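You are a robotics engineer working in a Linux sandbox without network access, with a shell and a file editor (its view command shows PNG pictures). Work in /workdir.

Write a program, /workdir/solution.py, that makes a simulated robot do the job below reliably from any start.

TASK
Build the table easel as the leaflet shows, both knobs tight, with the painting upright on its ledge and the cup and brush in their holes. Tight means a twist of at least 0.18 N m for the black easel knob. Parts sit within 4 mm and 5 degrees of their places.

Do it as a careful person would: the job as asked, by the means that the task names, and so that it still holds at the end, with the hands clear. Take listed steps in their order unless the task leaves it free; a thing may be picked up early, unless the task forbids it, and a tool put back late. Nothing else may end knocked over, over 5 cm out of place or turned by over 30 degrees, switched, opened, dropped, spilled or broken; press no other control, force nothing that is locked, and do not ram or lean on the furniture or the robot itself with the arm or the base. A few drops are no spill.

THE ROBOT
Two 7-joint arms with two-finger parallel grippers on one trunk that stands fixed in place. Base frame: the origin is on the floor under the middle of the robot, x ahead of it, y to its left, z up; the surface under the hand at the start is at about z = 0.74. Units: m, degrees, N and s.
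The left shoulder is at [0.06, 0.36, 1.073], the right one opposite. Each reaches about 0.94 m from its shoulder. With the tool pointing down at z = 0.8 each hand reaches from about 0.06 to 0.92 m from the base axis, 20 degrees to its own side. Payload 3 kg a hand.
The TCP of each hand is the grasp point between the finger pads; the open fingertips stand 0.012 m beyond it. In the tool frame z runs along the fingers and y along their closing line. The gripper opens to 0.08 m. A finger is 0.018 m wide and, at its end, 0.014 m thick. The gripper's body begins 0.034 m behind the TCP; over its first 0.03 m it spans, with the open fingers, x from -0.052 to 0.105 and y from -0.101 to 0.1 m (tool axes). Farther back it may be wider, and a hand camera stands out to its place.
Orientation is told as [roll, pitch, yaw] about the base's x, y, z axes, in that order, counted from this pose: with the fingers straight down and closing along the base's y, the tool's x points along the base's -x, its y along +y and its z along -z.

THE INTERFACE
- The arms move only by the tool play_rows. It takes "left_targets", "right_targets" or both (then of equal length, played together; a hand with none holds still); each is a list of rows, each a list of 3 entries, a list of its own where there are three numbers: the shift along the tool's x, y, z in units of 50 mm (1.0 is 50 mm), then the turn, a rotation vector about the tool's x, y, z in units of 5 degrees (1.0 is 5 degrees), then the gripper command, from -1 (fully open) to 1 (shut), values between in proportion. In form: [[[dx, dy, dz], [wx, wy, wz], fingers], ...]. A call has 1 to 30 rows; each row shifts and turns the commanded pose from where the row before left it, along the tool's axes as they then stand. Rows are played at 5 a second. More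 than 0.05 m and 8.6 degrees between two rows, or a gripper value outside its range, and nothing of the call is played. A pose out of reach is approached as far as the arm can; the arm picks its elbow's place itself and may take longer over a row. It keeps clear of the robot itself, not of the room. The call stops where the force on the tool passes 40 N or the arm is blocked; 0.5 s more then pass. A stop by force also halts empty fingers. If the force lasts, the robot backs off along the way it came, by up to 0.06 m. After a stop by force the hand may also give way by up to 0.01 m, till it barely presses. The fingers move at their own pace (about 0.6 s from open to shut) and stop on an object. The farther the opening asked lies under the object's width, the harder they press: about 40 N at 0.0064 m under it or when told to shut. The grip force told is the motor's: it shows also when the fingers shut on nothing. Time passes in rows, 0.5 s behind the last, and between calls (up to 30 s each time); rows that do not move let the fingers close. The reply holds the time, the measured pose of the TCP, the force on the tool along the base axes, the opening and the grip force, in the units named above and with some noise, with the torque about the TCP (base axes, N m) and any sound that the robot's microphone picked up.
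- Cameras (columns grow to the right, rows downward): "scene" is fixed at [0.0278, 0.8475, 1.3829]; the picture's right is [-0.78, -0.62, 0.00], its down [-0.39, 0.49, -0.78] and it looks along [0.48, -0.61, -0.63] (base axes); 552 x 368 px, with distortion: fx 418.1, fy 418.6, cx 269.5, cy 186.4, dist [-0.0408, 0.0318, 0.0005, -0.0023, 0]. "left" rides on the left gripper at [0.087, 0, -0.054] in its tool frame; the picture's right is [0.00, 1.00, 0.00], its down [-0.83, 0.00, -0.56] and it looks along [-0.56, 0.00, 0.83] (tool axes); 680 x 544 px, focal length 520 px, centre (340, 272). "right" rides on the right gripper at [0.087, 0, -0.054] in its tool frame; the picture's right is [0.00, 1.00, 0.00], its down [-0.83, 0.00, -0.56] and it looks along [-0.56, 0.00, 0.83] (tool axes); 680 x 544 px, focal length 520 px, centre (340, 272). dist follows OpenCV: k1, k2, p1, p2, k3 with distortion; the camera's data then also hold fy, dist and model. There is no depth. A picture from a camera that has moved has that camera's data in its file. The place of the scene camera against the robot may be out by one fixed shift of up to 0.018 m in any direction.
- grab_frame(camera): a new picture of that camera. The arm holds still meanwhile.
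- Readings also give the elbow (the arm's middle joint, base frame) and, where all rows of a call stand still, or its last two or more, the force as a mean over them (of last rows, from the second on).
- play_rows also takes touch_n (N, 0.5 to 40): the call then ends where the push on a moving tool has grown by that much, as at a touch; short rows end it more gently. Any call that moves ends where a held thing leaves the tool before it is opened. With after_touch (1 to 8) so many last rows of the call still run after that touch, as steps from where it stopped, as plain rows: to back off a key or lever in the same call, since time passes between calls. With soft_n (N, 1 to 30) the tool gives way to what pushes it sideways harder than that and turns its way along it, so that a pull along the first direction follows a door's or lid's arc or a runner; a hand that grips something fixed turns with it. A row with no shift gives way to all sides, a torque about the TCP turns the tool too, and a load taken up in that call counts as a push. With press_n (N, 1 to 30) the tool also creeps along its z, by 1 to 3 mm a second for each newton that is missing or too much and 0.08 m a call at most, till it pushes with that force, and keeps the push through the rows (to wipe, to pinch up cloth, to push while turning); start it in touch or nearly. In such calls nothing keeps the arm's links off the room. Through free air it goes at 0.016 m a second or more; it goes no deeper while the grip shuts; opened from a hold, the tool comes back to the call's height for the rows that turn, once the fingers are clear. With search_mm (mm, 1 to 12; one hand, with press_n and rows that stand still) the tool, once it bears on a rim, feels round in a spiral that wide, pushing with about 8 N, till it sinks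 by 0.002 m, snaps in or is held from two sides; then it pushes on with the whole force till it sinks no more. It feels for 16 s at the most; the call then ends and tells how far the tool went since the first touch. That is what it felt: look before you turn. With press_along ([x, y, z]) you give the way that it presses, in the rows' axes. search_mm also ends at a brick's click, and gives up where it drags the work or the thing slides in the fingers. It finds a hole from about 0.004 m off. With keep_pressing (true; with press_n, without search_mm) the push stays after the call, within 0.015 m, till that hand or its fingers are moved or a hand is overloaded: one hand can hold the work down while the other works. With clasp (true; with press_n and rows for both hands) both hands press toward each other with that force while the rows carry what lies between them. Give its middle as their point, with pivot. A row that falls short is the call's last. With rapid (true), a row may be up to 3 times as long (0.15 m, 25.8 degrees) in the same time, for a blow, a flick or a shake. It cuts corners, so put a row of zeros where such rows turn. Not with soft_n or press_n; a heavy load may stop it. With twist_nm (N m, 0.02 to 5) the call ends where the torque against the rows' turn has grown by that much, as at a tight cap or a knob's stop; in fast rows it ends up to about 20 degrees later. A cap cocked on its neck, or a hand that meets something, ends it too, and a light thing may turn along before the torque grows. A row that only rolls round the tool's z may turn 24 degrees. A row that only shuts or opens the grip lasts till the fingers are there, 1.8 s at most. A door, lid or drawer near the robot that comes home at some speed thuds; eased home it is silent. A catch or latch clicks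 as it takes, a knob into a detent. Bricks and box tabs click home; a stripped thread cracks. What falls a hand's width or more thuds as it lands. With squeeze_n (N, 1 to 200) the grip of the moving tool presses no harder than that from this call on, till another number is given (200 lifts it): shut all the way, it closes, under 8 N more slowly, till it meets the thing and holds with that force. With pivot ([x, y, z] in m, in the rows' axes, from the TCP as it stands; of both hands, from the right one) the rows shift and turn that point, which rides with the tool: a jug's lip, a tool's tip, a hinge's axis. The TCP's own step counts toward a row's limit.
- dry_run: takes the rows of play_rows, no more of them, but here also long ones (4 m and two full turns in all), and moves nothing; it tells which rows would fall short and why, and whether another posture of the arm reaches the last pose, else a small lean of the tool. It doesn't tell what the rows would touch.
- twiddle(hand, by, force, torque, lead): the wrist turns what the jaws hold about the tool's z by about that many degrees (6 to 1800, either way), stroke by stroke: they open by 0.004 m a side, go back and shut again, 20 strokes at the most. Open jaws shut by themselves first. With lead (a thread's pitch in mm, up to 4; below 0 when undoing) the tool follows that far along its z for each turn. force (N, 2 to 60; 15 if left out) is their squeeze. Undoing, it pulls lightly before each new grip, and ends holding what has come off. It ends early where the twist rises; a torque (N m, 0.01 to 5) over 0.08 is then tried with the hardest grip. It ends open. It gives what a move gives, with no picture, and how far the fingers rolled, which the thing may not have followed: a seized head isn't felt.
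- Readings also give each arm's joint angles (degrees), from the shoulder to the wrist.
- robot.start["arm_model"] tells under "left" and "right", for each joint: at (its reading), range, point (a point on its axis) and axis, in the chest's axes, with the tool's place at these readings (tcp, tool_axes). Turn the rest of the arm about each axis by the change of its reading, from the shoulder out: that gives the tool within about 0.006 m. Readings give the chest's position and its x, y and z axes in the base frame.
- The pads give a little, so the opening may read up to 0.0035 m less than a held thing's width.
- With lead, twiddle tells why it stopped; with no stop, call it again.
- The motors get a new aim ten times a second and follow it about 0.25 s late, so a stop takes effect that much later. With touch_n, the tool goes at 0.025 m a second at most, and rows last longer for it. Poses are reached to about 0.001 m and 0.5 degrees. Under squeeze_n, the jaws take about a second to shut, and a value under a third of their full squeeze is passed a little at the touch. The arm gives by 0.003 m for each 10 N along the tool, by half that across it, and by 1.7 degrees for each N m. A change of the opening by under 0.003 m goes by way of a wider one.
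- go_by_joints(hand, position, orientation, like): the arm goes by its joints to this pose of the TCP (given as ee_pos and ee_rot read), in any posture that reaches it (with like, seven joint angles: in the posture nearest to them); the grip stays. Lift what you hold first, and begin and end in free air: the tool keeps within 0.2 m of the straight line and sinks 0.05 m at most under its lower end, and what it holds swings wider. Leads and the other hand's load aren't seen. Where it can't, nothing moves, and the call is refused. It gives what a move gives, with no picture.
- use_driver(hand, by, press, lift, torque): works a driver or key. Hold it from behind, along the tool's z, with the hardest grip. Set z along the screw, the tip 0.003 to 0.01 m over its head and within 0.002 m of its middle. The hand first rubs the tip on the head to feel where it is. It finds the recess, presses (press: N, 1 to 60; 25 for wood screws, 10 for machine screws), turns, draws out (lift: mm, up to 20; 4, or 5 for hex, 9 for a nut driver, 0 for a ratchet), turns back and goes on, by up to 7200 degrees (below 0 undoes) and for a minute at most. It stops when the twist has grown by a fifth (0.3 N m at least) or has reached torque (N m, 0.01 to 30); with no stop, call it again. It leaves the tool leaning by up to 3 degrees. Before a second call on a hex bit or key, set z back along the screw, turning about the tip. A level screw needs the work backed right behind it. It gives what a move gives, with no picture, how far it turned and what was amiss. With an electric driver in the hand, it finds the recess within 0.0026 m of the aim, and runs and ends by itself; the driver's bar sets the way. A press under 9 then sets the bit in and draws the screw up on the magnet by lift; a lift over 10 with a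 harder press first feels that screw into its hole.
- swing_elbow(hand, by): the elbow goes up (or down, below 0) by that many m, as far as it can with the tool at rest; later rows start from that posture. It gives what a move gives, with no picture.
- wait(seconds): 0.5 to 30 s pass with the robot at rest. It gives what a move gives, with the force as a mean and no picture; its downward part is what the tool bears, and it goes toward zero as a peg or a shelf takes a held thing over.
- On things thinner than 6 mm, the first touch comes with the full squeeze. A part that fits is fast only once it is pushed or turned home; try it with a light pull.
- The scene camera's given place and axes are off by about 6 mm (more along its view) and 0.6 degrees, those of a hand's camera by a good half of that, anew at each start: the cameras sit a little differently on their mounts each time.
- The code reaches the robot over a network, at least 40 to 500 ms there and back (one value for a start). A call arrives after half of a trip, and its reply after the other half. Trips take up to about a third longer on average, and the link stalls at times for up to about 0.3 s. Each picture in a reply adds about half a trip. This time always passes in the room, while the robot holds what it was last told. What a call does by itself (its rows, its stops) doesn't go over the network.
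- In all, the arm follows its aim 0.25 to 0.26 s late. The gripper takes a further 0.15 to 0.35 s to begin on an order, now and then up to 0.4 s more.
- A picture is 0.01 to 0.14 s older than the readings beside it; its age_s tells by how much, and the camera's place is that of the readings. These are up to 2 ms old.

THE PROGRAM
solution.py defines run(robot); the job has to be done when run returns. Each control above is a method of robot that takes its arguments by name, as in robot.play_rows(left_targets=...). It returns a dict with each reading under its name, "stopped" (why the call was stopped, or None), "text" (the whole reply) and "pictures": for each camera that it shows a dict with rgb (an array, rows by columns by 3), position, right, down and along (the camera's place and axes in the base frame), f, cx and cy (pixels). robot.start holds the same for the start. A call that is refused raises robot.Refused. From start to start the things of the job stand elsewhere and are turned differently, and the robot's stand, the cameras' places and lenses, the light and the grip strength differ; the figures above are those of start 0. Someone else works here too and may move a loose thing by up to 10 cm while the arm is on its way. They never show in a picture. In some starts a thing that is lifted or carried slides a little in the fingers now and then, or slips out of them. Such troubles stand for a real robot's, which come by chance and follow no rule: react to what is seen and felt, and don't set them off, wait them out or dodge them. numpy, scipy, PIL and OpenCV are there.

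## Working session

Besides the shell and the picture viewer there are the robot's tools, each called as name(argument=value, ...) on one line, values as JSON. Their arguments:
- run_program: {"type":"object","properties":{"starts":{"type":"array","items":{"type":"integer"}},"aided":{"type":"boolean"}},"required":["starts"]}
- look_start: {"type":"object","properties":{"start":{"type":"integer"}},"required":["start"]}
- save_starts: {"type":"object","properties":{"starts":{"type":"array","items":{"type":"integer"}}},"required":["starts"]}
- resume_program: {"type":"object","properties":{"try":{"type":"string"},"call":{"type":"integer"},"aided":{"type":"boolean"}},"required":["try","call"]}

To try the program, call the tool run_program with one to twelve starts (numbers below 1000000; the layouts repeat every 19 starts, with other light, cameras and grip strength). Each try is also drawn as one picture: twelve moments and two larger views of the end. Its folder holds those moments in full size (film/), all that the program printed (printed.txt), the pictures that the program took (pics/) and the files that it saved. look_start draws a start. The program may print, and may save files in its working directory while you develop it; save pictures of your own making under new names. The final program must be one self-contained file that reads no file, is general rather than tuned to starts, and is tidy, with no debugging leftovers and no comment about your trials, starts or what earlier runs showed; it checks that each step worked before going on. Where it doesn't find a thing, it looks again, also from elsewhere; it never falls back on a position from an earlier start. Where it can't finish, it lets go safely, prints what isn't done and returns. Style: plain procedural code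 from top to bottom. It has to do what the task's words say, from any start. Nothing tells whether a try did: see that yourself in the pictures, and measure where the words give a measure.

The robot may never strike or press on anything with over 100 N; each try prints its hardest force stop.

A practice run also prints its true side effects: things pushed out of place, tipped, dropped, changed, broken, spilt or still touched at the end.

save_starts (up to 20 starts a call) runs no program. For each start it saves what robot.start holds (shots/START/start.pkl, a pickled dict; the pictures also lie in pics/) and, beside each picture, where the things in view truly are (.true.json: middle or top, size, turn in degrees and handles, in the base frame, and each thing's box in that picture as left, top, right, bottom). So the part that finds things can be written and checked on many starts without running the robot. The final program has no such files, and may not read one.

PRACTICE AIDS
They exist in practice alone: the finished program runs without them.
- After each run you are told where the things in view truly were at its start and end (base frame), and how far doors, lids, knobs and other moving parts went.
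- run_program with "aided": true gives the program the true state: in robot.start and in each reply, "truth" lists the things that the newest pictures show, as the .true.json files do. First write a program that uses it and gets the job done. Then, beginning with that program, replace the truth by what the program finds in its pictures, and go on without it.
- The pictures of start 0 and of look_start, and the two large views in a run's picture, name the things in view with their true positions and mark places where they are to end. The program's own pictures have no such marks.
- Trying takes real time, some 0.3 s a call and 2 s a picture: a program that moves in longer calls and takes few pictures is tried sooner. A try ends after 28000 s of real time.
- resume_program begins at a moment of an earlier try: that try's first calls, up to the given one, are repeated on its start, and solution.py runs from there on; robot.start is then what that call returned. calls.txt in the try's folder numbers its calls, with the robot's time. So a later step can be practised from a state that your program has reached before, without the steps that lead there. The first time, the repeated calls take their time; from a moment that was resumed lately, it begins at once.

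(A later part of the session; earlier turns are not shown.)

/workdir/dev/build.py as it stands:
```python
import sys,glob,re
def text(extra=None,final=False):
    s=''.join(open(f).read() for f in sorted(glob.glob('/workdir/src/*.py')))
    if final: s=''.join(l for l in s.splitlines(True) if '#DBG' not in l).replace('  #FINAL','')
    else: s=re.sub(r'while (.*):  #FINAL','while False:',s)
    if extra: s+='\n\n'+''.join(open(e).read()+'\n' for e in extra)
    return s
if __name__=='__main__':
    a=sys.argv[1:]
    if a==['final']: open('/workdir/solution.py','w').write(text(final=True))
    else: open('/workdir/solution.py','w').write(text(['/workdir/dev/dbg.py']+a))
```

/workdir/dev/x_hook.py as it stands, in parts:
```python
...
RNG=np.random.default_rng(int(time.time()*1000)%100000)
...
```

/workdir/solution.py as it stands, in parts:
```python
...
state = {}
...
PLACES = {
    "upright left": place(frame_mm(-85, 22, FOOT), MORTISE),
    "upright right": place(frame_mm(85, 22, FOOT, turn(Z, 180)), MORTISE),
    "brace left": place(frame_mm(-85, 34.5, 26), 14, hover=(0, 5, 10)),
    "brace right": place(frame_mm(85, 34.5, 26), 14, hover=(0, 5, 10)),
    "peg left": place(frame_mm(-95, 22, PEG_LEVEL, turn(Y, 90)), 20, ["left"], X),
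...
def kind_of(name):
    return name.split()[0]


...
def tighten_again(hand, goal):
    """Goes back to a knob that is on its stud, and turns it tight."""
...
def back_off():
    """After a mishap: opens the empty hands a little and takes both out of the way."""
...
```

```bash
cd /workdir; cat src/50_find.py src/55_fallen.py
```

```text
# ---------------------------------------------------------------- finding things

def rest(colours, rotation=None, level=0.5, turns=2, body=None, loose=(0.5, 0.5), support=6, tries=1):
    """How a kind of thing lies about: its colours, its attitude, the share of its height at which it is matched,
    how many ways round its outline looks the same, how many of its pieces count, and how far it may be tipped."""
    return {"colours": colours.split(), "rotation": np.eye(3) if rotation is None else rotation, "level": level,
            "turns": turns, "body": body, "loose": loose, "support": support * MM, "tries": tries}


RESTS = {
    "base": [rest("pale", level=0.9, support=0, loose=(0.05, 0.05))],
    "small_tray": [rest("grey black red", level=0.3, support=0, turns=4, body=1, loose=(0.1, 0.1))],
    "long_tray": [rest("grey black dark pale", level=0.3, support=0, turns=4, body=1, loose=(0.1, 0.1))],
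    "leaflet": [rest("white pale dark black grey", level=0, support=0, body=1, tries=10)],
    "ledge": [rest("dark", level=0.4, support=9, loose=(4, 2))],
    "rail": [rest("dark", level=0.8, support=8, turns=1, loose=(12, 2))],
    "upright": [rest("pale", turn(Y, -90), level=0.9, support=12, body=4)],
    "slat": [rest("pale", level=0.7, turns=1)],
    "painting": [rest("paint white", tries=3)],
    "brace": [rest("dark", body=1)],
    "peg": [rest("red", turn(Y, 90), body=1)],
    "brush": [rest("purple", level=0.4, turns=0, body=1, loose=(1, 1))],
    "cup": [rest("teal", level=0.7, support=4, turns=0, loose=(3, 3))],
    "knob": [rest(colour, level=0.7, support=4, turns=0, loose=(10, 10), tries=8) for colour in ("dim", "black")],
}

# The attitudes in which a part can come to rest after a fall, or be stood for a new grip.
FALLEN = {
    "upright": [np.eye(3)] + [turn(Y, -90) @ turn(Z, angle) for angle in (0, 90, 180, 270)],
    "brace": [turn(Y, 90), turn(Y, -90)],
    "peg": [turn(Y, 90), np.eye(3)],
    "ledge": [turn(X, angle) for angle in (0, -90, 90, 180)],
    "slat": [turn(X, 90)],
    "rail": [np.eye(3), turn(X, 90), turn(Y, 90)],
    "knob": [turn(X, angle) for angle in (0, 90, 180)],
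    "painting": [turn(X, 90), turn(X, -90)],
    "brush": [turn(Y, 90)],
    "cup": [turn(X, angle) for angle in (0, 90, 180)],
}


def to_cells(points):
    return (points[..., :2] - MAP_CORNER)[..., ::-1] / CELL


def outline_mask(points, size, offset=(0, 0)):
    mask = np.zeros(size, np.uint8)
    cv2.fillConvexPoly(mask, cv2.convexHull(np.round(16 * (points + offset)).astype(np.int32)), 1, shift=4)
    return mask


def table_top(views):
    """Which cells of the map are table."""
    green = (colour_map(views, ["table"], state["table"]) > 0.9).astype(np.uint8)
    green = cv2.morphologyEx(green, cv2.MORPH_OPEN, np.ones((7, 7), np.uint8))
    patches = cv2.findContours(green, cv2.RETR_EXTERNAL, cv2.CHAIN_APPROX_SIMPLE)[0]
    patches = [patch for patch in patches if cv2.contourArea(patch) > 1500]
    return outline_mask(cv2.boxPoints(cv2.minAreaRect(np.vstack(patches))), green.shape)


def guesses(kind, lying, views, allowed):
    """The best matches of a thing's outline with the map of its colours, as (score, pose)."""
    corners = SHAPES[kind]["corners"] @ lying["rotation"].T
    body = np.vstack([piece["corners"] for piece in SHAPES[kind]["solids"][:lying["body"]]]) @ lying["rotation"].T
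    middle = (body.min(0) + body.max(0)) / 2 * (1, 1, 0) + corners[:, 2].min() * Z
    floor = state["table"] + lying["support"]
    plan = colour_map(views, lying["colours"], floor + lying["level"] * np.ptp(corners[:, 2]))
    rows, columns = np.nonzero(allowed)
    radius = int(np.linalg.norm((body - middle)[:, :2], axis=1).max() / CELL) + 7
    yaws = [0] if lying["turns"] == 0 else np.arange(0, 180, np.clip(200 / radius, 3, 12))
    top, left = max(0, rows.min() - 10), max(0, columns.min() - 10)
    plan = (plan * allowed)[top:rows.max() + 10, left:columns.max() + 10]
    best, best_yaw = np.full_like(plan, -1), np.zeros_like(plan)
    for yaw in yaws:
        inside = outline_mask(((body - middle) @ turn(Z, yaw).T)[:, 1::-1] / CELL, (2 * radius + 1,) * 2, (radius, radius))
        around = cv2.dilate(inside, cv2.getStructuringElement(cv2.MORPH_ELLIPSE, (11, 11))) - cv2.dilate(inside, np.ones((3, 3), np.uint8))
        score = cv2.filter2D(plan, -1, (inside / inside.sum() - 0.8 * around / around.sum()).astype(np.float32), borderType=cv2.BORDER_CONSTANT)
        best_yaw[score > best] = yaw
        best = np.maximum(best, score)
    found = []
    for _ in range(lying["tries"]):
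        row, column = np.unravel_index(best.argmax(), best.shape)
        pose = frame((*MAP_CORNER + CELL * np.array([row + top, column + left]), floor), turn(Z, float(best_yaw[row, column])))
        for quarter in range(max(1, lying["turns"])):
            found.append((best[row, column], pose @ frame(rotation=turn(Z, 360 * quarter / max(1, lying["turns"]))) @ frame(-middle, lying["rotation"])))
        cv2.circle(best, (int(column), int(row)), max(12, radius // 6), -1, -1)
    return found


def pivot_of(kind, pose):
    """The middle of a thing, with the axes turned about the vertical as the thing is."""
    flat = [axis for axis in pose[:3, :3].T if abs(axis[2]) < 0.75]
    extent = np.ptp(SHAPES[kind]["corners"] @ pose[:3, :3].T @ np.array(flat).T, axis=0)
    return frame(apply(pose, SHAPES[kind]["middle"]), turn(Z, yaw_of(flat[extent.argmax()])))


def refined(kind, pose, views, spread, others, play=False):
    move, quality = fit([(kind, pose)], views, pivot_of(kind, pose), spread, others, play=play)
    return move @ pose, quality


def free_cells(without, on_trays):
    """The table's cells that no known thing covers, other than the trays if it may be on them."""
    allowed = state["top"].copy()
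    for kind, pose in parts_now(without):
        if not (on_trays and "tray" in kind):
            allowed[outline_mask(to_cells(apply(pose, SHAPES[kind]["corners"])), allowed.shape) > 0] = 0
    return allowed


def credit(name, pose):
    """A match counts for less where the thing was already sought in vain."""
    middle = apply(pose, SHAPES[kind_of(name)]["middle"])
    return 0.85 ** sum(np.linalg.norm(middle - spot) < 0.015 for spot in state["tried"].get(name, []))


def flower_share(pose, views):
    """How much more paint the views show on the painting's front than on its back."""
    points = apply(pose, np.array([(x, 0, z) for x in np.linspace(-45, 45, 7) for z in np.linspace(30, 140, 7)]) * MM)
    balance = 0.0
    for view in views:
        pixels, local = project(view, points)
        pixels = pixels[in_picture(view, pixels, local)].astype(int)
        facing = unit(points.mean(0) - camera_of(view)[:3, 3]) @ pose[:3, 1]
        balance += facing * colour_shares(view)["paint"][pixels[:, 1], pixels[:, 0]].sum(dtype=float)
    return balance


def search(name, views, within=None):
    """Looks for a thing that lies about as usual, on the table or within an outline; returns its pose and how well it matches."""
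    kind = kind_of(name)
    without = [name, *state["missing"]] + [part for part in state["poses"] if name == "base" and part in PLACES]
    others = [part for part in parts_now(without) if "tray" not in part[0]]
    allowed = free_cells(without, RESTS[kind][0]["support"] > 0)
    if within is not None:
        allowed &= outline_mask(to_cells(within), allowed.shape)
    results = [(None, 0.0)]
    holder = [(0.5, state["poses"]["small_tray"] @ PAINTING_HOLDER @ frame(rotation=turn(Z, angle))) for angle in (0, 180) if kind == "painting"]
    for lying in RESTS[kind] if allowed.any() else []:
        spread = spread_of([3, 3, 4 if lying["support"] else 0.5], [*lying["loose"], 2.5])
        for score, pose in guesses(kind, lying, views, allowed) + holder:
            if score > 0.1 and (kind != "painting" or flower_share(pose, views) >= 0):
                pose, quality = refined(kind, pose, views, spread, others)
                results.append((pose, quality * score ** 0.5 * credit(name, pose)))
    return max(results, key=lambda result: result[1])


# ---------------------------------------------------------------- finding a part that may lie any way up

SIDES = Rotation.from_euler("yz", [(np.arccos(1 - (k + 0.5) / 75), 2.39996 * k) for k in range(150)]).apply(Z).astype(np.float32)
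COURSES, EDGE_POINTS, FACE_POINTS = 8, 36, 18


def evenly(weights, count):
    """So many places in a row of weights, each as often as its weight says."""
    return np.searchsorted(np.cumsum(weights), (np.arange(count) + 0.5) / count * weights.sum())


def aspects(kind):
    """What a part shows to each of the sides: points on its edges, their neighbours along the edges, and points on its faces,
    all counted from its middle; and how much edge and face that is."""
    model, part, samples, amounts = SHAPES[kind], [(kind, np.eye(4))], [], []
    radius = np.linalg.norm(model["corners"] - model["middle"], axis=1).max()
    net = radius * np.array(list(itertools.product(*[np.linspace(-1.3, 1.3, 61)] * 2, [-1])))
    for side in SIDES:
        eye, behind = model["middle"] + 0.45 * side, model["middle"] + net @ align(Z, side).T
        points, tangents = edges_from(eye, part)
        lengths = (first_hits(eye, points, screens_of(part)) == 1) * np.linalg.norm(np.cross(tangents, side), axis=1)
        hits = first_hits(eye, behind, [(np.eye(4), model["solids"][:RESTS[kind][0]["body"]], 0)])
        edge, face = evenly(lengths, EDGE_POINTS), evenly(hits < 1, FACE_POINTS)
        samples.append(np.vstack([points[edge], points[edge] + 2 * MM * tangents[edge], eye + hits[face, None] * (behind[face] - eye)]))
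        amounts.append((lengths.sum(), (hits < 1).sum()))
    return np.float32(samples - model["middle"]), np.float32(amounts / np.max(amounts, axis=0))


def course_of(along):
    return np.round(np.arctan2(along[..., 1], along[..., 0]) * COURSES / np.pi).astype(int) % COURSES


def clues(view, kind, known):
    """Maps of a view: how far the known things let it see, and what speaks for or against a part's face or edge at each pixel.
    Colours and edges that the known things account for count neither way."""
    camera, (width, height) = camera_of(view), view["size"]
    pixels = np.dstack(np.meshgrid(np.arange(0.5, width, 2), np.arange(0.5, height, 2))).reshape(-1, 2)
    eye, far = camera[:3, 3], apply(camera, np.column_stack([(pixels - view["centre"]) / view["f"], np.ones(len(pixels))]))
    whole = lambda values: cv2.resize(np.float32(values).reshape(height // 2, -1), view["size"], interpolation=cv2.INTER_NEAREST)
    ground = (eye[2] - state["table"]) / np.maximum(eye[2] - far[:, 2], 1e-3)
    depth = np.minimum(first_hits(eye, far, screens_of(known) + view["screens"]), ground)
    cells = np.clip(to_cells(eye + depth[:, None] * (far - eye)), 0, np.array(MAP_SIZE) - 1).astype(int)
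    alike = [part for part in known if part[0] in ("leaflet", "painting") or RESTS[part[0]][0]["colours"][0] == RESTS[kind][0]["colours"][0]]
    explained = whole((first_hits(eye, far, screens_of(alike, 2.5 * MM)) < depth) | (state["top"][cells[:, 1], cells[:, 0]] == 0))
    share = sum(colour_shares(view)[colour] / np.float32(255) for lying in RESTS[kind] for colour in lying["colours"]).clip(0, 1)

    tones = np.cbrt(view["light"] / np.float32(LIGHT_STEPS))
    slopes = np.array([cv2.Sobel(tones, cv2.CV_32F, *order, scale=1 / 8) for order in ((1, 0), (0, 1))])
    steep = [contrast_of(np.tensordot(np.float32(way), slopes, 1)) for way in circle(1, 2 * COURSES)[:COURSES]]
    old_pixels, old_along, _, _ = edge_courses(view, *visible_edges(view, known, []))
    edges = []
    for course in range(COURSES):
        contrast, old = np.maximum(steep[course - COURSES // 2] - steep[course], 0) ** 2, np.zeros((height, width), np.uint8)
        old[tuple(old_pixels[(course_of(old_along) - course + 1) % COURSES < 3].astype(int).T[::-1])] = 1
        old = cv2.dilate(old, np.ones((7, 7), np.uint8))
        fresh = cv2.dilate(contrast / (contrast + 0.2 ** 2) * (1 - old), np.ones((3, 3), np.uint8))
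        edges.append(np.maximum(fresh, 0.3 * old))
    soft = lambda edge, blur: np.int8(100 * cv2.GaussianBlur(cv2.dilate(edge, np.ones((int(blur),) * 2, np.uint8)), (0, 0), blur / 2) - 30)
    return {"view": view, "depth": whole(depth), "face": share * (2 - explained) - 1,
            "edges": {blur: np.array([soft(edge, blur) for edge in edges]) for blur in (7, 5, 3, 1.5)}}


def read_off(maps, layer, local):
    """A map's values at points in the camera's axes, and 0 at those that are hidden; for edges, neighbours follow the points."""
    view = maps["view"]
    pixels = local[..., :2] * (np.float32(view["f"]) / np.maximum(local[..., 2:], np.float32(0.01))) + np.float32(view["centre"] + 0.5)
    course = 0
    if layer.ndim == 3:
        pixels, ahead = np.split(pixels, 2, axis=1)
        course, local = course_of(ahead - pixels), local[:, :pixels.shape[1]]
    (width, height), (columns, rows) = view["size"], np.moveaxis(pixels.astype(int), -1, 0)
    inside = (columns > 0) & (columns < width) & (rows > 0) & (rows < height)
    index = (rows * width + columns) * inside
    return layer.take(index + course * width * height) * (inside & (local[..., 2] < maps["depth"].take(index) + 4 * MM))


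def evidence(all_maps, looks, turns, middles, blur):
    """How much the views speak for a part in each of many poses, given as rotations and middles; a full view counts about 1."""
    (samples, amounts), total = looks, np.zeros(len(turns))
    for maps, batch in itertools.product(all_maps, [slice(first, first + 2000) for first in range(0, len(turns), 2000)]):
        back = inverse(camera_of(maps["view"]))
        axes, origins = np.float32(back[:3, :3] @ turns[batch]), np.float32(apply(back, middles[batch]))[:, None]
        sides = ((origins @ axes)[:, 0] @ SIDES.T).argmin(1)
        local = samples[sides] @ axes.transpose(0, 2, 1) + origins
        total[batch] += amounts[sides, 0] * read_off(maps, maps["edges"][blur], local[:, :-FACE_POINTS]).mean(1) / 100
        total[batch] += amounts[sides, 1] * read_off(maps, maps["face"], local[:, -FACE_POINTS:]).mean(1) * 0.4
    return total


def likely_spots(all_maps, known, last, dice, count):
    """Random points on the table and on the known things, most of them near a last place and where a part's colour shows."""
    levels = np.full((2, *state["top"].shape), state["table"])
    for kind, pose in known:
        for corners in [apply(pose, piece["corners"]) for piece in SHAPES[kind]["solids"]]:
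            covered, top = outline_mask(to_cells(corners), state["top"].shape) > 0, corners[:, 2].max()
            for level in levels[int(top > state["table"] + 0.03):]:
                level[covered] = np.maximum(level[covered], top)
    layer, rows, columns = np.nonzero([state["top"], state["top"] * (levels[1] > levels[0])])
    spots = np.column_stack([MAP_CORNER + CELL * np.column_stack([rows, columns]), levels[layer, rows, columns]])
    hue = sum(read_off(maps, maps["face"], np.float32(apply(inverse(camera_of(maps["view"])), spots + 0.008 * Z))) for maps in all_maps)
    odds = np.exp(np.clip(hue, -4, 3) - np.linalg.norm(spots[:, :2] - last[:2], axis=1) / 0.15)
    return spots[dice.choice(len(spots), count, p=odds / odds.sum())]


def breed(all_maps, looks, turns, middles, size, dice):
    """Improves the best of many poses by ever smaller random steps, and returns the few best."""
    for blur, kept in ((7, 200), (7, 100), (5, 60), (5, 40), (3, 25), (3, 16), (1.5, 10), (1.5, 8)):
        best = np.argsort(-evidence(all_maps, looks, turns, middles, blur))[:kept]
        steps = dice.normal(size=(kept, 1600 // kept, 6)) * dice.uniform(0, blur * 0.6 * MM, (kept, 1600 // kept, 1))
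        steps[:, 0] = 0
        spins = Rotation.from_rotvec(steps[..., 3:].reshape(-1, 3) * 2.5 / np.sqrt(size @ size - size ** 2)).as_matrix()
        turns = (turns[best, None] @ spins.reshape(kept, -1, 3, 3)).reshape(-1, 3, 3)
        middles = (middles[best, None] + steps[..., :3]).reshape(-1, 3)
        values = evidence(all_maps, looks, turns, middles, blur).reshape(kept, -1)
        best = (values.argmax(1) + np.arange(kept) * values.shape[1])[np.argsort(-values.max(1))]
        turns, middles = turns[best], middles[best]
    return [frame(middle, rotation) for middle, rotation in zip(middles[:4], turns)]


def search_fallen(name, views):
    """Like search, for a part that may lie anywhere and any way up."""
    kind, known, dice = kind_of(name), parts_now([name, *state["missing"]]), np.random.default_rng(len(state["tried"].get(name, [])))
    middle, corners = SHAPES[kind]["middle"], SHAPES[kind]["corners"]
    all_maps, looks, results = [clues(view, kind, known) for view in views], aspects(kind), []
    DBG["cands"] = []  #DBG
    for attitude in np.unique([RESTS[kind][0]["rotation"]] + FALLEN[kind], axis=0):
        spots = likely_spots(all_maps, known, apply(state["poses"][name], middle), dice, 30000)
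        tips = dice.normal(size=spots.shape) * dice.choice((0.01, 0.15, 0.7), (len(spots), 1), p=(0.5, 0.3, 0.2))
        turns = (Rotation.from_rotvec(np.outer(dice.uniform(-np.pi, np.pi, len(spots)), Z)) * Rotation.from_rotvec(tips)).as_matrix() @ attitude
        middles = spots - np.outer((turns[:, 2] @ (corners - middle).T).min(1), Z)
        for guess in breed(all_maps, looks, turns, middles, np.ptp(corners, axis=0), dice):
            pose, quality = refined(kind, guess @ frame(-middle), views, spread_of(1.5, 3), known)
            value = evidence(all_maps, looks, pose[None, :3, :3], apply(pose, middle)[None], 1.5)[0]
            DBG["cands"].append((value, quality, pose))  #DBG
            results.append((pose, quality * max(value, 0) ** 0.5 * credit(name, pose)))
    pose, value = max(results, key=lambda result: result[1])
    if kind in ("slat", "rail", "painting") and pose[2, 2] < 0:
        pose = pose @ frame(2 * middle, turn(X, 180))
    return pose @ frame(rotation=turn(Z, 180 * (kind == "painting" and flower_share(pose, views) < 0))), value
```

```bash
cd /workdir; cat > dev/x_e.py <<'EOF'
real_take_step=take_step
CHOSEN=[str(g) for g in RNG.choice([g for g in PLACES if g!='painting placed'],3,replace=False)]
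CHECKED=[]
def take_step(goal):
    if goal in CHOSEN: CHOSEN.remove(goal); DBG['drop']=kind_of(goal)
    if goal=='painting placed' and not CHECKED and 'knob left' in state['tight']:
        CHECKED.append(1)
        try:
            print('RECHECK'); tighten_again('left' if state['poses']['knob left'][1,3]>0 else 'right','knob left')
        except RuntimeError as e: print('RECHECK',e); back_off()
    r=real_take_step(goal); DBG['drop']=None
    return r
EOF
cat dev/x_a.py; echo ---; cat dev/x_q.py; echo ---; python3 dev/build.py dev/x_hook.py dev/x_e.py dev/x_q.py; python3 -c "
import ast;ast.parse(open('solution.py').read())"; tail -30 solution.py; df -h /workdir | tail -1; du -sh runs; free -m
```

```text
def steps(goals):
    for goal in goals:
        if not take_step(goal): print('GAVE UP',goal); return
---
quiet()
---

real_play=play
RNG=np.random.default_rng(int(time.time()*1000)%100000)
def play(hand,poses,**options):
    if hand in state['held'] and DBG.get('drop')==kind_of(state['held'][hand][0]) and not options and 3<len(poses)<=30 and gap(poses[0],poses[-1])[0]>0.1 and state['grip'][hand]==1:
        DBG['drop']=None
        k=int(RNG.integers(1,len(poses)-1)); part=poses[:k+3]; rows=rows_to(hand,part)
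        for row in rows[k-1:]: row[2]=float(max(-1,1-(opening(hand)+0.016)/0.04))
        print('FORCED DROP',state['held'][hand][0],p6(poses[k])[:3].round(),k,len(poses))
        state['grip'][hand]=rows[-1][2]
        r=call('play_rows',**{hand+'_targets':rows}); state['aim'][hand]=tool(hand) if r['stopped'] else part[-1]
        call('wait',seconds=0.5)
        set_grip(hand,0)
    return real_play(hand,poses,**options)

real_take_step=take_step
CHOSEN=[str(g) for g in RNG.choice([g for g in PLACES if g!='painting placed'],3,replace=False)]
CHECKED=[]
def take_step(goal):
    if goal in CHOSEN: CHOSEN.remove(goal); DBG['drop']=kind_of(goal)
    if goal=='painting placed' and not CHECKED and 'knob left' in state['tight']:
        CHECKED.append(1)
        try:
            print('RECHECK'); tighten_again('left' if state['poses']['knob left'][1,3]>0 else 'right','knob left')
        except RuntimeError as e: print('RECHECK',e); back_off()
    r=real_take_step(goal); DBG['drop']=None
    return r

quiet()

/dev/vda        252G   20G   62G  24% /
18G	runs
               total        used        free      shared  buff/cache   available
Mem:            3984         423        3153          13         689        3561
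Swap:              0           0           0
```

run_program(starts=[0,1,3,5,7,9,10,12,13,15,16,18], aided=true)

```text
start 0: the program ran to its end; ended at 2515 s after 1461 calls; force stops 0; side effects: none; picture: runs/049_start0/film.png
truly, at the start (base frame, m): easel base middle [0.592, 0.234, 0.753], turned -89.0 degrees; easel upright middle [0.518, 0.648, 0.762], turned -1.0 degrees; easel brace middle [0.555, -0.13, 0.77], turned -90.0 degrees; red ledge peg middle [0.474, 0.026, 0.753], turned 0.0 degrees; easel upright middle [0.515, 0.596, 0.762], turned -1.0 degrees; easel brace middle [0.555, -0.175, 0.77], turned -90.0 degrees; red ledge peg middle [0.474, -0.056, 0.753], turned -180.0 degrees; easel ledge middle [0.607, 0.501, 0.768], turned -178.0 degrees; easel slat middle [0.53, -0.015, 0.765], turned -90.0 degrees; easel slat middle [0.575, -0.015, 0.765], turned -90.0 degrees; easel slat middle [0.62, -0.015, 0.765], turned -90.0 degrees; easel top rail middle [0.503, 0.428, 0.758], turned -3.0 degrees; flower painting middle [0.67, -0.015, 0.821], turned -90.0 degrees; teal dipper middle [0.466, -0.174, 0.763], turned -108.0 degrees; purple brush middle [0.66, -0.16, 0.823], turned -90.0 degrees; black easel knob middle [0.344, -0.06, 0.747], turned 90.0 degrees
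truly, at the end (base frame, m): easel base middle [0.588, 0.255, 0.753], turned -89.0 degrees; easel upright middle [0.611, 0.17, 0.854], turned 89.0 degrees; easel brace middle [0.647, 0.171, 0.776], turned -89.0 degrees; easel upright middle [0.608, 0.34, 0.854], turned -90.0 degrees; easel brace middle [0.644, 0.341, 0.776], turned -89.0 degrees; red ledge peg middle [0.607, 0.351, 0.802], turned -174.0 degrees; easel ledge middle [0.597, 0.256, 0.825], turned -89.0 degrees; easel slat middle [0.504, -0.019, 0.755], turned -90.0 degrees; easel slat middle [0.549, -0.01, 0.757], turned -90.0 degrees; easel slat middle [0.609, 0.256, 0.842], turned -89.0 degrees; easel top rail middle [0.609, 0.254, 0.95], turned 91.0 degrees; flower painting middle [0.585, 0.253, 0.896], turned -89.0 degrees; teal dipper middle [0.53, 0.174, 0.773], turned 88.0 degrees; purple brush middle [0.524, 0.348, 0.823], turned -104.0 degrees; black easel knob middle [0.611, 0.168, 0.963], turned 48.0 degrees; black easel knob middle [0.608, 0.342, 0.963], turned -56.0 degrees
GAVE UP slat middle
GAVE UP slat high
Not done: slat middle, slat high

start 1: the program ran to its end; ended at 617 s after 319 calls; force stops 0; side effects: none; picture: runs/049_start1/film.png
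truly, at the start (base frame, m): easel base middle [0.559, 0.178, 0.753], turned 1.0 degrees; easel upright middle [0.624, 0.606, 0.762], turned 10.0 degrees; easel brace middle [0.655, -0.18, 0.77], turned -90.0 degrees; red ledge peg middle [0.574, -0.024, 0.753], turned 0.0 degrees; easel upright middle [0.622, 0.554, 0.762], turned 10.0 degrees; easel brace middle [0.655, -0.225, 0.77], turned -90.0 degrees; red ledge peg middle [0.574, -0.106, 0.753], turned -180.0 degrees; easel ledge middle [0.615, 0.477, 0.769], turned 178.0 degrees; easel slat middle [0.63, -0.065, 0.765], turned -90.0 degrees; easel slat middle [0.675, -0.065, 0.765], turned -90.0 degrees; easel slat middle [0.72, -0.065, 0.765], turned -90.0 degrees; easel top rail middle [0.634, 0.337, 0.751], turned -2.0 degrees; flower painting middle [0.77, -0.065, 0.821], turned -90.0 degrees; teal dipper middle [0.5, -0.169, 0.763], turned 71.0 degrees; purple brush middle [0.76, -0.21, 0.823], turned -90.0 degrees; black easel knob middle [0.581, -0.242, 0.753], turned 22.0 degrees
truly, at the end (base frame, m): easel base middle [0.559, 0.178, 0.753], turned 1.0 degrees; easel upright middle [0.644, 0.201, 0.854], turned 180.0 degrees; easel brace middle [0.655, -0.18, 0.77], turned -90.0 degrees; red ledge peg middle [0.574, -0.024, 0.753], turned 0.0 degrees; easel upright middle [0.78, 0.271, 0.75], turned -82.0 degrees; easel brace middle [0.655, -0.225, 0.77], turned -90.0 degrees; red ledge peg middle [0.574, -0.106, 0.753], turned -180.0 degrees; easel ledge middle [0.615, 0.477, 0.769], turned 178.0 degrees; easel slat middle [0.63, -0.065, 0.765], turned -90.0 degrees; easel slat middle [0.675, -0.065, 0.765], turned -90.0 degrees; easel slat middle [0.72, -0.065, 0.765], turned -90.0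 degrees; easel top rail middle [0.634, 0.337, 0.751], turned -2.0 degrees; flower painting middle [0.77, -0.065, 0.821], turned -90.0 degrees; teal dipper middle [0.5, -0.169, 0.763], turned 71.0 degrees; purple brush middle [0.76, -0.21, 0.823], turned -90.0 degrees; black easel knob middle [0.581, -0.242, 0.753], turned 22.0 degrees
Not done: upright left, brace left, brace right, peg left, peg right, ledge placed, slat low, slat middle, slat high, rail placed, knob left, knob right, painting placed, brush placed, cup placed

start 3: the program ran to its end; ended at 2928 s after 1482 calls; force stops 0; side effects: none; picture: runs/049_start3/film.png
truly, at the start (base frame, m): easel base middle [0.548, 0.237, 0.753], turned -84.0 degrees; easel upright middle [0.449, 0.657, 0.762], turned 30.0 degrees; easel brace middle [0.513, -0.132, 0.77], turned -88.0 degrees; red ledge peg middle [0.426, 0.02, 0.753], turned 2.0 degrees; easel upright middle [0.451, 0.605, 0.762], turned 30.0 degrees; easel brace middle [0.515, -0.177, 0.77], turned -88.0 degrees; red ledge peg middle [0.429, -0.062, 0.753], turned -178.0 degrees; easel ledge middle [0.425, 0.754, 0.762], turned 164.0 degrees; easel slat middle [0.483, -0.018, 0.765], turned -88.0 degrees; easel slat middle [0.528, -0.017, 0.765], turned -88.0 degrees; easel slat middle [0.573, -0.015, 0.765], turned -88.0 degrees; easel top rail middle [0.452, 0.437, 0.758], turned 2.0 degrees; flower painting middle [0.623, -0.013, 0.821], turned -88.0 degrees; teal dipper middle [0.45, -0.141, 0.763], turned 132.0 degrees; purple brush middle [0.619, -0.158, 0.823], turned -88.0 degrees; black easel knob middle [0.392, 0.214, 0.747], turned -18.0 degrees
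truly, at the end (base frame, m): easel base middle [0.486, 0.237, 0.753], turned -85.0 degrees; easel upright middle [0.517, 0.155, 0.854], turned 94.0 degrees; easel upright middle [0.5, 0.323, 0.854], turned -85.0 degrees; red ledge peg middle [0.518, 0.144, 0.802], turned 10.0 degrees; easel ledge middle [0.496, 0.238, 0.825], turned -84.0 degrees; easel slat middle [0.508, 0.239, 0.842], turned -84.0 degrees; easel slat middle [0.508, 0.239, 0.92], turned 96.0 degrees; easel slat middle [0.508, 0.239, 0.881], turned -84.0 degrees; easel top rail middle [0.509, 0.239, 0.95], turned 96.0 degrees; flower painting middle [0.484, 0.236, 0.895], turned -84.0 degrees; teal dipper middle [0.437, 0.152, 0.773], turned -72.0 degrees; purple brush middle [0.416, 0.326, 0.823], turned -140.0 degrees; black easel knob middle [0.517, 0.153, 0.963], turned -44.0 degrees; black easel knob middle [0.5, 0.325, 0.963], turned -123.0 degrees
The easel is built.

start 5: the program ran to its end; ended at 2860 s after 1455 calls; force stops 0; side effects: none; picture: runs/049_start5/film.png
truly, at the start (base frame, m): easel base middle [0.533, 0.145, 0.753], turned 25.0 degrees; easel upright middle [0.535, 0.558, 0.762], turned 12.0 degrees; easel brace middle [0.555, -0.23, 0.77], turned -90.0 degrees; red ledge peg middle [0.474, -0.074, 0.753], turned 0.0 degrees; easel upright middle [0.539, 0.506, 0.762], turned 12.0 degrees; easel brace middle [0.555, -0.275, 0.77], turned -90.0 degrees; red ledge peg middle [0.474, -0.156, 0.753], turned -180.0 degrees; easel ledge middle [0.542, 0.428, 0.769], turned -175.0 degrees; easel slat middle [0.53, -0.115, 0.765], turned -90.0 degrees; easel slat middle [0.575, -0.115, 0.765], turned -90.0 degrees; easel slat middle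 [0.62, -0.115, 0.765], turned -90.0 degrees; easel top rail middle [0.6, 0.347, 0.758], turned 3.0 degrees; flower painting middle [0.67, -0.115, 0.821], turned -90.0 degrees; teal dipper middle [0.736, -0.142, 0.757], turned -88.0 degrees; purple brush middle [0.66, -0.26, 0.823], turned -90.0 degrees; black easel knob middle [0.65, -0.401, 0.747], turned -24.0 degrees
truly, at the end (base frame, m): easel base middle [0.533, 0.145, 0.753], turned 24.0 degrees; easel upright middle [0.601, 0.201, 0.854], turned -158.0 degrees; easel brace middle [0.432, 0.163, 0.776], turned 24.0 degrees; red ledge peg middle [0.612, 0.205, 0.802], turned -65.0 degrees; easel upright middle [0.447, 0.13, 0.854], turned 24.0 degrees; easel brace middle [0.587, 0.233, 0.776], turned 24.0 degrees; easel ledge middle [0.529, 0.154, 0.825], turned 24.0 degrees; easel slat middle [0.524, 0.165, 0.842], turned 25.0 degrees; easel slat middle [0.524, 0.165, 0.881], turned -155.0 degrees; easel slat middle [0.524, 0.165, 0.92], turned 25.0 degrees; easel top rail middle [0.525, 0.166, 0.95], turned 24.0 degrees; flower painting middle [0.535, 0.143, 0.896], turned 24.0 degrees; teal dipper middle [0.629, 0.126, 0.773], turned 56.0 degrees; purple brush middle [0.473, 0.05, 0.823], turned 69.0 degrees; black easel knob middle [0.445, 0.129, 0.963], turned 70.0 degrees; black easel knob middle [0.603, 0.201, 0.963], turned 98.0 degrees
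The easel is built.

start 7: the program ran to its end; ended at 2859 s after 1624 calls; force stops 0; side effects: none; picture: runs/049_start7/film.png
truly, at the start (base frame, m): easel base middle [0.656, 0.13, 0.753], turned -84.0 degrees; easel upright middle [0.546, 0.548, 0.762], turned 11.0 degrees; easel brace middle [0.605, -0.23, 0.77], turned -90.0 degrees; red ledge peg middle [0.524, -0.074, 0.753], turned 0.0 degrees; easel upright middle [0.548, 0.496, 0.762], turned 11.0 degrees; easel brace middle [0.605, -0.275, 0.77], turned -90.0 degrees; red ledge peg middle [0.524, -0.156, 0.753], turned -180.0 degrees; easel ledge middle [0.583, 0.424, 0.769], turned 8.0 degrees; easel slat middle [0.58, -0.115, 0.765], turned -90.0 degrees; easel slat middle [0.625, -0.115, 0.765], turned -90.0 degrees; easel slat middle [0.67, -0.115, 0.765], turned -90.0 degrees; easel top rail middle [0.551, 0.328, 0.758], turned 2.0 degrees; flower painting middle [0.72, -0.115, 0.821], turned -90.0 degrees; teal dipper middle [0.869, -0.157, 0.757], turned -45.0 degrees; purple brush middle [0.71, -0.26, 0.823], turned -90.0 degrees; black easel knob middle [0.717, -0.21, 0.753], turned 165.0 degrees
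truly, at the end (base frame, m): easel base middle [0.597, 0.134, 0.753], turned -85.0 degrees; easel upright middle [0.612, 0.22, 0.854], turned -86.0 degrees; easel brace middle [0.648, 0.224, 0.776], turned -85.0 degrees; easel upright middle [0.626, 0.051, 0.854], turned 93.0 degrees; easel brace middle [0.662, 0.055, 0.776], turned -85.0 degrees; red ledge peg middle [0.611, 0.231, 0.802], turned -172.0 degrees; easel ledge middle [0.607, 0.135, 0.825], turned -85.0 degrees; easel slat middle [0.619, 0.136, 0.842], turned -85.0 degrees; easel slat middle [0.619, 0.136, 0.881], turned -85.0 degrees; easel slat middle [0.619, 0.136, 0.92], turned 95.0 degrees; easel top rail middle [0.62, 0.136, 0.95], turned 95.0 degrees; flower painting middle [0.595, 0.135, 0.896], turned -85.0 degrees; teal dipper middle [0.546, 0.05, 0.773], turned -45.0 degrees; purple brush middle [0.533, 0.22, 0.823], turned 127.0 degrees; black easel knob middle [0.626, 0.049, 0.963], turned -15.0 degrees; black easel knob middle [0.612, 0.222, 0.963], turned 135.0 degrees
The easel is built.

start 9: the program ran to its end; ended at 2757 s after 1529 calls; force stops 0; side effects: none; picture: runs/049_start9/film.png
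truly, at the start (base frame, m): easel base middle [0.592, 0.148, 0.753], turned -94.0 degrees; easel upright middle [0.528, 0.552, 0.762], turned 15.0 degrees; easel brace middle [0.555, -0.23, 0.77], turned -90.0 degrees; red ledge peg middle [0.474, -0.074, 0.753], turned 0.0 degrees; easel upright middle [0.528, 0.5, 0.762], turned 15.0 degrees; easel brace middle [0.555, -0.275, 0.77], turned -90.0 degrees; red ledge peg middle [0.474, -0.156, 0.753], turned -180.0 degrees; easel ledge middle [0.376, 0.134, 0.757], turned -96.0 degrees; easel slat middle [0.53, -0.115, 0.765], turned -90.0 degrees; easel slat middle [0.575, -0.115, 0.765], turned -90.0 degrees; easel slat middle [0.62, -0.115, 0.765], turned -90.0 degrees; easel top rail middle [0.657, 0.384, 0.756], turned 128.0 degrees; flower painting middle [0.67, -0.115, 0.821], turned -90.0 degrees; teal dipper middle [0.346, -0.078, 0.757], turned -42.0 degrees; purple brush middle [0.66, -0.26, 0.823], turned -90.0 degrees; black easel knob middle [0.435, -0.15, 0.753], turned -120.0 degrees
truly, at the end (base frame, m): easel base middle [0.562, 0.157, 0.753], turned -94.0 degrees; easel upright middle [0.589, 0.24, 0.854], turned -95.0 degrees; red ledge peg middle [0.578, 0.059, 0.802], turned 175.0 degrees; easel upright middle [0.579, 0.071, 0.854], turned 85.0 degrees; red ledge peg middle [0.59, 0.252, 0.802], turned -176.0 degrees; easel ledge middle [0.571, 0.157, 0.825], turned -94.0 degrees; easel slat middle [0.584, 0.155, 0.842], turned 87.0 degrees; easel slat middle [0.583, 0.156, 0.92], turned 87.0 degrees; easel slat middle [0.583, 0.156, 0.881], turned -93.0 degrees; easel top rail middle [0.584, 0.154, 0.95], turned 87.0 degrees; flower painting middle [0.485, 0.151, 0.789], turned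 -94.0 degrees; teal dipper middle [0.498, 0.081, 0.773], turned 5.0 degrees; purple brush middle [0.505, 0.255, 0.823], turned 40.0 degrees; black easel knob middle [0.578, 0.069, 0.963], turned -93.0 degrees; black easel knob middle [0.589, 0.242, 0.963], turned 7.0 degrees
GAVE UP painting placed
Not done: painting placed

start 10: the program ran to its end; ended at 2993 s after 1600 calls; force stops 1, the hardest at 40 N; side effects: none; picture: runs/049_start10/film.png
truly, at the start (base frame, m): easel base middle [0.389, 0.031, 0.753], turned -85.0 degrees; easel upright middle [0.488, 0.454, 0.762], turned 29.0 degrees; easel brace middle [0.505, -0.33, 0.77], turned -90.0 degrees; red ledge peg middle [0.424, -0.174, 0.753], turned 0.0 degrees; easel upright middle [0.498, 0.403, 0.762], turned 29.0 degrees; easel brace middle [0.505, -0.375, 0.77], turned -90.0 degrees; red ledge peg middle [0.424, -0.256, 0.753], turned -180.0 degrees; easel ledge middle [0.51, 0.326, 0.769], turned -169.0 degrees; easel slat middle [0.48, -0.215, 0.765], turned -90.0 degrees; easel slat middle [0.525, -0.215, 0.765], turned -90.0 degrees; easel slat middle [0.57, -0.215, 0.765], turned -90.0 degrees; easel top rail middle [0.612, 0.042, 0.746], turned -62.0 degrees; flower painting middle [0.62, -0.215, 0.821], turned -90.0 degrees; teal dipper middle [0.707, -0.34, 0.757], turned 94.0 degrees; purple brush middle [0.61, -0.36, 0.823], turned -90.0 degrees; black easel knob middle [0.407, -0.503, 0.747], turned -77.0 degrees
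truly, at the end (base frame, m): easel base middle [0.389, 0.031, 0.753], turned -85.0 degrees; easel upright middle [0.404, 0.118, 0.854], turned -86.0 degrees; easel brace middle [0.44, 0.121, 0.776], turned -85.0 degrees; red ledge peg middle [0.419, -0.063, 0.802], turned -176.0 degrees; easel upright middle [0.418, -0.052, 0.854], turned 93.0 degrees; easel brace middle [0.453, -0.049, 0.776], turned -85.0 degrees; easel ledge middle [0.399, 0.032, 0.825], turned -85.0 degrees; easel slat middle [0.411, 0.032, 0.842], turned -85.0 degrees; easel slat middle [0.411, 0.032, 0.881], turned -85.0 degrees; easel slat middle [0.411, 0.033, 0.92], turned 95.0 degrees; easel top rail middle [0.411, 0.033, 0.95], turned -85.0 degrees; flower painting middle [0.451, 0.005, 0.836], turned -79.0 degrees; teal dipper middle [0.337, -0.053, 0.773], turned -67.0 degrees; purple brush middle [0.316, 0.121, 0.823], turned -10.0 degrees; black easel knob middle [0.418, -0.054, 0.963], turned 15.0 degrees; black easel knob middle [0.404, 0.12, 0.963], turned -19.0 degrees
GAVE UP painting placed
GAVE UP painting placed
Not done: painting placed

start 12: the program ran to its end; ended at 603 s after 303 calls; force stops 1, the hardest at 40 N; side effects: none; picture: runs/049_start12/film.png
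truly, at the start (base frame, m): easel base middle [0.539, 0.189, 0.753], turned -97.0 degrees; easel upright middle [0.497, 0.608, 0.762], turned 8.0 degrees; easel brace middle [0.505, -0.18, 0.77], turned -90.0 degrees; red ledge peg middle [0.424, -0.024, 0.753], turned 0.0 degrees; easel upright middle [0.501, 0.556, 0.762], turned 8.0 degrees; easel brace middle [0.505, -0.225, 0.77], turned -90.0 degrees; red ledge peg middle [0.424, -0.106, 0.753], turned -180.0 degrees; easel ledge middle [0.476, 0.426, 0.769], turned 34.0 degrees; easel slat middle [0.48, -0.065, 0.765], turned -90.0 degrees; easel slat middle [0.525, -0.065, 0.765], turned -90.0 degrees; easel slat middle [0.57, -0.065, 0.765], turned -90.0 degrees; easel top rail middle [0.368, 0.177, 0.746], turned -112.0 degrees; flower painting middle [0.62, -0.065, 0.821], turned -90.0 degrees; teal dipper middle [0.798, -0.076, 0.757], turned -31.0 degrees; purple brush middle [0.61, -0.21, 0.823], turned -90.0 degrees; black easel knob middle [0.383, -0.223, 0.753], turned 39.0 degrees
truly, at the end (base frame, m): easel base middle [0.576, 0.189, 0.753], turned -96.0 degrees; easel upright middle [0.723, 0.091, 0.752], turned 5.0 degrees; easel brace middle [0.505, -0.18, 0.77], turned -90.0 degrees; red ledge peg middle [0.424, -0.024, 0.753], turned 0.0 degrees; easel upright middle [0.608, 0.271, 0.854], turned -96.0 degrees; easel brace middle [0.505, -0.225, 0.77], turned -90.0 degrees; red ledge peg middle [0.424, -0.106, 0.753], turned -180.0 degrees; easel ledge middle [0.476, 0.426, 0.769], turned 34.0 degrees; easel slat middle [0.48, -0.065, 0.765], turned -90.0 degrees; easel slat middle [0.525, -0.065, 0.765], turned -90.0 degrees; easel slat middle [0.57, -0.065, 0.765], turned -90.0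 degrees; easel top rail middle [0.368, 0.177, 0.746], turned -112.0 degrees; flower painting middle [0.62, -0.065, 0.821], turned -90.0 degrees; purple brush middle [0.61, -0.21, 0.823], turned -90.0 degrees; black easel knob middle [0.383, -0.223, 0.753], turned 39.0 degrees
Not done: upright right, brace left, brace right, peg left, peg right, ledge placed, slat low, slat middle, slat high, rail placed, knob left, knob right, painting placed, brush placed, cup placed

start 13: the program ran to its end; ended at 1568 s after 737 calls; force stops 0; side effects: none; picture: runs/049_start13/film.png
truly, at the start (base frame, m): easel base middle [0.639, 0.198, 0.753], turned 173.0 degrees; easel upright middle [0.618, 0.603, 0.762], turned 3.0 degrees; easel brace middle [0.605, -0.18, 0.77], turned -90.0 degrees; red ledge peg middle [0.524, -0.024, 0.753], turned 0.0 degrees; easel upright middle [0.616, 0.551, 0.762], turned 3.0 degrees; easel brace middle [0.605, -0.225, 0.77], turned -90.0 degrees; red ledge peg middle [0.524, -0.106, 0.753], turned -180.0 degrees; easel ledge middle [0.576, 0.465, 0.769], turned -179.0 degrees; easel slat middle [0.58, -0.065, 0.765], turned -90.0 degrees; easel slat middle [0.625, -0.065, 0.765], turned -90.0 degrees; easel slat middle [0.67, -0.065, 0.765], turned -90.0 degrees; easel top rail middle [0.606, 0.383, 0.758], turned -2.0 degrees; flower painting middle [0.72, -0.065, 0.821], turned -90.0 degrees; teal dipper middle [0.509, -0.328, 0.757], turned 111.0 degrees; purple brush middle [0.71, -0.21, 0.823], turned -90.0 degrees; black easel knob middle [0.448, 0.306, 0.747], turned 56.0 degrees
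truly, at the end (base frame, m): easel base middle [0.598, 0.233, 0.753], turned 173.0 degrees; easel upright middle [0.511, 0.222, 0.854], turned -8.0 degrees; red ledge peg middle [0.523, -0.013, 0.753], turned 4.0 degrees; red ledge peg middle [0.599, 0.572, 0.753], turned 90.0 degrees; easel ledge middle [0.576, 0.465, 0.769], turned -179.0 degrees; easel slat middle [0.581, -0.065, 0.765], turned -90.0 degrees; easel slat middle [0.625, -0.065, 0.765], turned -90.0 degrees; easel slat middle [0.67, -0.065, 0.765], turned -90.0 degrees; easel top rail middle [0.606, 0.383, 0.758], turned -2.0 degrees; teal dipper middle [0.509, -0.328, 0.757], turned 111.0 degrees; purple brush middle [0.71, -0.21, 0.823], turned -90.0 degrees; black easel knob middle [0.448, 0.306, 0.747], turned 56.0 degrees; black easel knob middle [0.43, 0.089, 0.747], turned -112.0 degrees
Not done: peg left, peg right, ledge placed, slat low, slat middle, slat high, rail placed, knob left, knob right, painting placed, brush placed, cup placed

start 15: the program ran to its end; ended at 468 s after 248 calls; force stops 0; side effects: none; picture: runs/049_start15/film.png
truly, at the start (base frame, m): easel base middle [0.642, 0.14, 0.753], turned -104.0 degrees; easel upright middle [0.578, 0.552, 0.762], turned 10.0 degrees; easel brace middle [0.605, -0.23, 0.77], turned -90.0 degrees; red ledge peg middle [0.524, -0.074, 0.753], turned 0.0 degrees; easel upright middle [0.578, 0.5, 0.762], turned 10.0 degrees; easel brace middle [0.605, -0.275, 0.77], turned -90.0 degrees; red ledge peg middle [0.524, -0.156, 0.753], turned -180.0 degrees; easel ledge middle [0.532, 0.417, 0.769], turned -13.0 degrees; easel slat middle [0.58, -0.115, 0.765], turned -90.0 degrees; easel slat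 middle [0.625, -0.115, 0.765], turned -90.0 degrees; easel slat middle [0.67, -0.115, 0.765], turned -90.0 degrees; easel top rail middle [0.575, 0.332, 0.758], turned 0.0 degrees; flower painting middle [0.72, -0.115, 0.821], turned -90.0 degrees; teal dipper middle [0.454, -0.085, 0.763], turned -123.0 degrees; purple brush middle [0.71, -0.26, 0.823], turned -90.0 degrees; black easel knob middle [0.592, -0.357, 0.747], turned -114.0 degrees
truly, at the end (base frame, m): easel base middle [0.58, 0.149, 0.753], turned -104.0 degrees; easel upright middle [0.599, -0.038, 0.768], turned -104.0 degrees; easel brace middle [0.605, -0.23, 0.77], turned -90.0 degrees; red ledge peg middle [0.524, -0.074, 0.753], turned 0.0 degrees; easel brace middle [0.605, -0.275, 0.77], turned -90.0 degrees; red ledge peg middle [0.524, -0.156, 0.753], turned -180.0 degrees; easel ledge middle [0.532, 0.417, 0.769], turned -13.0 degrees; easel slat middle [0.578, -0.115, 0.766], turned -90.0 degrees; easel slat middle [0.626, -0.115, 0.766], turned -90.0 degrees; easel slat middle [0.67, -0.115, 0.765], turned -90.0 degrees; flower painting middle [0.72, -0.115, 0.821], turned -90.0 degrees; teal dipper middle [0.454, -0.085, 0.763], turned -123.0 degrees; purple brush middle [0.71, -0.26, 0.823], turned -90.0 degrees; black easel knob middle [0.592, -0.357, 0.747], turned -114.0 degrees; black easel knob middle [0.782, -0.351, 0.747], turned -37.0 degrees
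Not done: upright right, brace left, brace right, peg left, peg right, ledge placed, slat low, slat middle, slat high, rail placed, knob left, knob right, painting placed, brush placed, cup placed

start 16: the program ran to its end; ended at 2461 s after 1460 calls; force stops 0; side effects: none; picture: runs/049_start16/film.png
truly, at the start (base frame, m): easel base middle [0.535, 0.18, 0.753], turned 2.0 degrees; easel upright middle [0.468, 0.595, 0.762], turned 21.0 degrees; easel brace middle [0.516, -0.182, 0.77], turned -85.0 degrees; red ledge peg middle [0.422, -0.034, 0.753], turned 5.0 degrees; easel upright middle [0.479, 0.544, 0.762], turned 21.0 degrees; easel brace middle [0.52, -0.227, 0.77], turned -85.0 degrees; red ledge peg middle [0.429, -0.115, 0.753], turned -175.0 degrees; easel ledge middle [0.494, 0.468, 0.769], turned -167.0 degrees; easel slat middle [0.481, -0.07, 0.765], turned -85.0 degrees; easel slat middle [0.526, -0.066, 0.765], turned -85.0 degrees; easel slat middle [0.571, -0.062, 0.765], turned -85.0 degrees; easel top rail middle [0.514, 0.38, 0.758], turned 13.0 degrees; flower painting middle [0.62, -0.058, 0.821], turned -85.0 degrees; teal dipper middle [0.618, -0.153, 0.763], turned 10.0 degrees; purple brush middle [0.623, -0.203, 0.823], turned -85.0 degrees; black easel knob middle [0.391, -0.151, 0.753], turned 109.0 degrees
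truly, at the end (base frame, m): easel base middle [0.535, 0.18, 0.753], turned 2.0 degrees; easel upright middle [0.619, 0.204, 0.854], turned -180.0 degrees; easel brace middle [0.617, 0.24, 0.776], turned 2.0 degrees; red ledge peg middle [0.438, 0.199, 0.802], turned 93.0 degrees; easel upright middle [0.449, 0.199, 0.854], turned 2.0 degrees; easel brace middle [0.447, 0.234, 0.776], turned 2.0 degrees; red ledge peg middle [0.63, 0.205, 0.802], turned -90.0 degrees; easel ledge middle [0.534, 0.189, 0.825], turned 2.0 degrees; easel slat middle [0.533, 0.202, 0.842], turned 2.0 degrees; easel slat middle [0.533, 0.202, 0.881], turned -178.0 degrees; easel slat middle [0.533, 0.201, 0.92], turned -178.0 degrees; easel top rail middle [0.535, 0.202, 0.95], turned 2.0 degrees; flower painting middle [0.535, 0.177, 0.896], turned 2.0 degrees; teal dipper middle [0.617, 0.124, 0.773], turned -8.0 degrees; purple brush middle [0.442, 0.114, 0.823], turned -37.0 degrees; black easel knob middle [0.621, 0.204, 0.963], turned -5.0 degrees
The easel is built.

start 18: the program ran to its end; ended at 2872 s after 1364 calls; force stops 0; side effects: none; picture: runs/049_start18/film.png
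truly, at the start (base frame, m): easel base middle [0.63, 0.248, 0.753], turned 162.0 degrees; easel upright middle [0.56, 0.655, 0.762], turned 4.0 degrees; easel brace middle [0.605, -0.13, 0.77], turned -90.0 degrees; red ledge peg middle [0.524, 0.026, 0.753], turned 0.0 degrees; easel upright middle [0.558, 0.603, 0.762], turned 4.0 degrees; easel brace middle [0.605, -0.175, 0.77], turned -90.0 degrees; red ledge peg middle [0.524, -0.056, 0.753], turned -180.0 degrees; easel ledge middle [0.54, 0.516, 0.769], turned -7.0 degrees; easel slat middle [0.58, -0.015, 0.765], turned -90.0 degrees; easel slat middle [0.625, -0.015, 0.765], turned -90.0 degrees; easel slat middle [0.67, -0.015, 0.765], turned -90.0 degrees; easel top rail middle [0.548, 0.436, 0.758], turned -2.0 degrees; flower painting middle [0.72, -0.015, 0.821], turned -90.0 degrees; teal dipper middle [0.399, -0.138, 0.757], turned 28.0 degrees; purple brush middle [0.71, -0.16, 0.823], turned -90.0 degrees; black easel knob middle [0.399, -0.039, 0.747], turned 170.0 degrees
truly, at the end (base frame, m): easel base middle [0.63, 0.248, 0.753], turned 162.0 degrees; easel upright middle [0.704, 0.201, 0.854], turned 161.0 degrees; easel brace middle [0.693, 0.166, 0.776], turned 162.0 degrees; easel upright middle [0.543, 0.253, 0.854], turned -20.0 degrees; red ledge peg middle [0.721, 0.195, 0.801], turned 93.0 degrees; easel ledge middle [0.628, 0.239, 0.824], turned 162.0 degrees; easel slat middle [0.624, 0.227, 0.842], turned -18.0 degrees; easel slat middle [0.624, 0.227, 0.881], turned 162.0 degrees; easel slat middle [0.624, 0.227, 0.919], turned 162.0 degrees; easel top rail middle [0.622, 0.226, 0.95], turned -18.0 degrees; flower painting middle [0.72, -0.015, 0.821], turned -90.0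 degrees; teal dipper middle [0.399, -0.138, 0.757], turned 28.0 degrees; black easel knob middle [0.706, 0.2, 0.963], turned -137.0 degrees
Not done: peg left, peg right, painting placed, brush placed, cup placed
```

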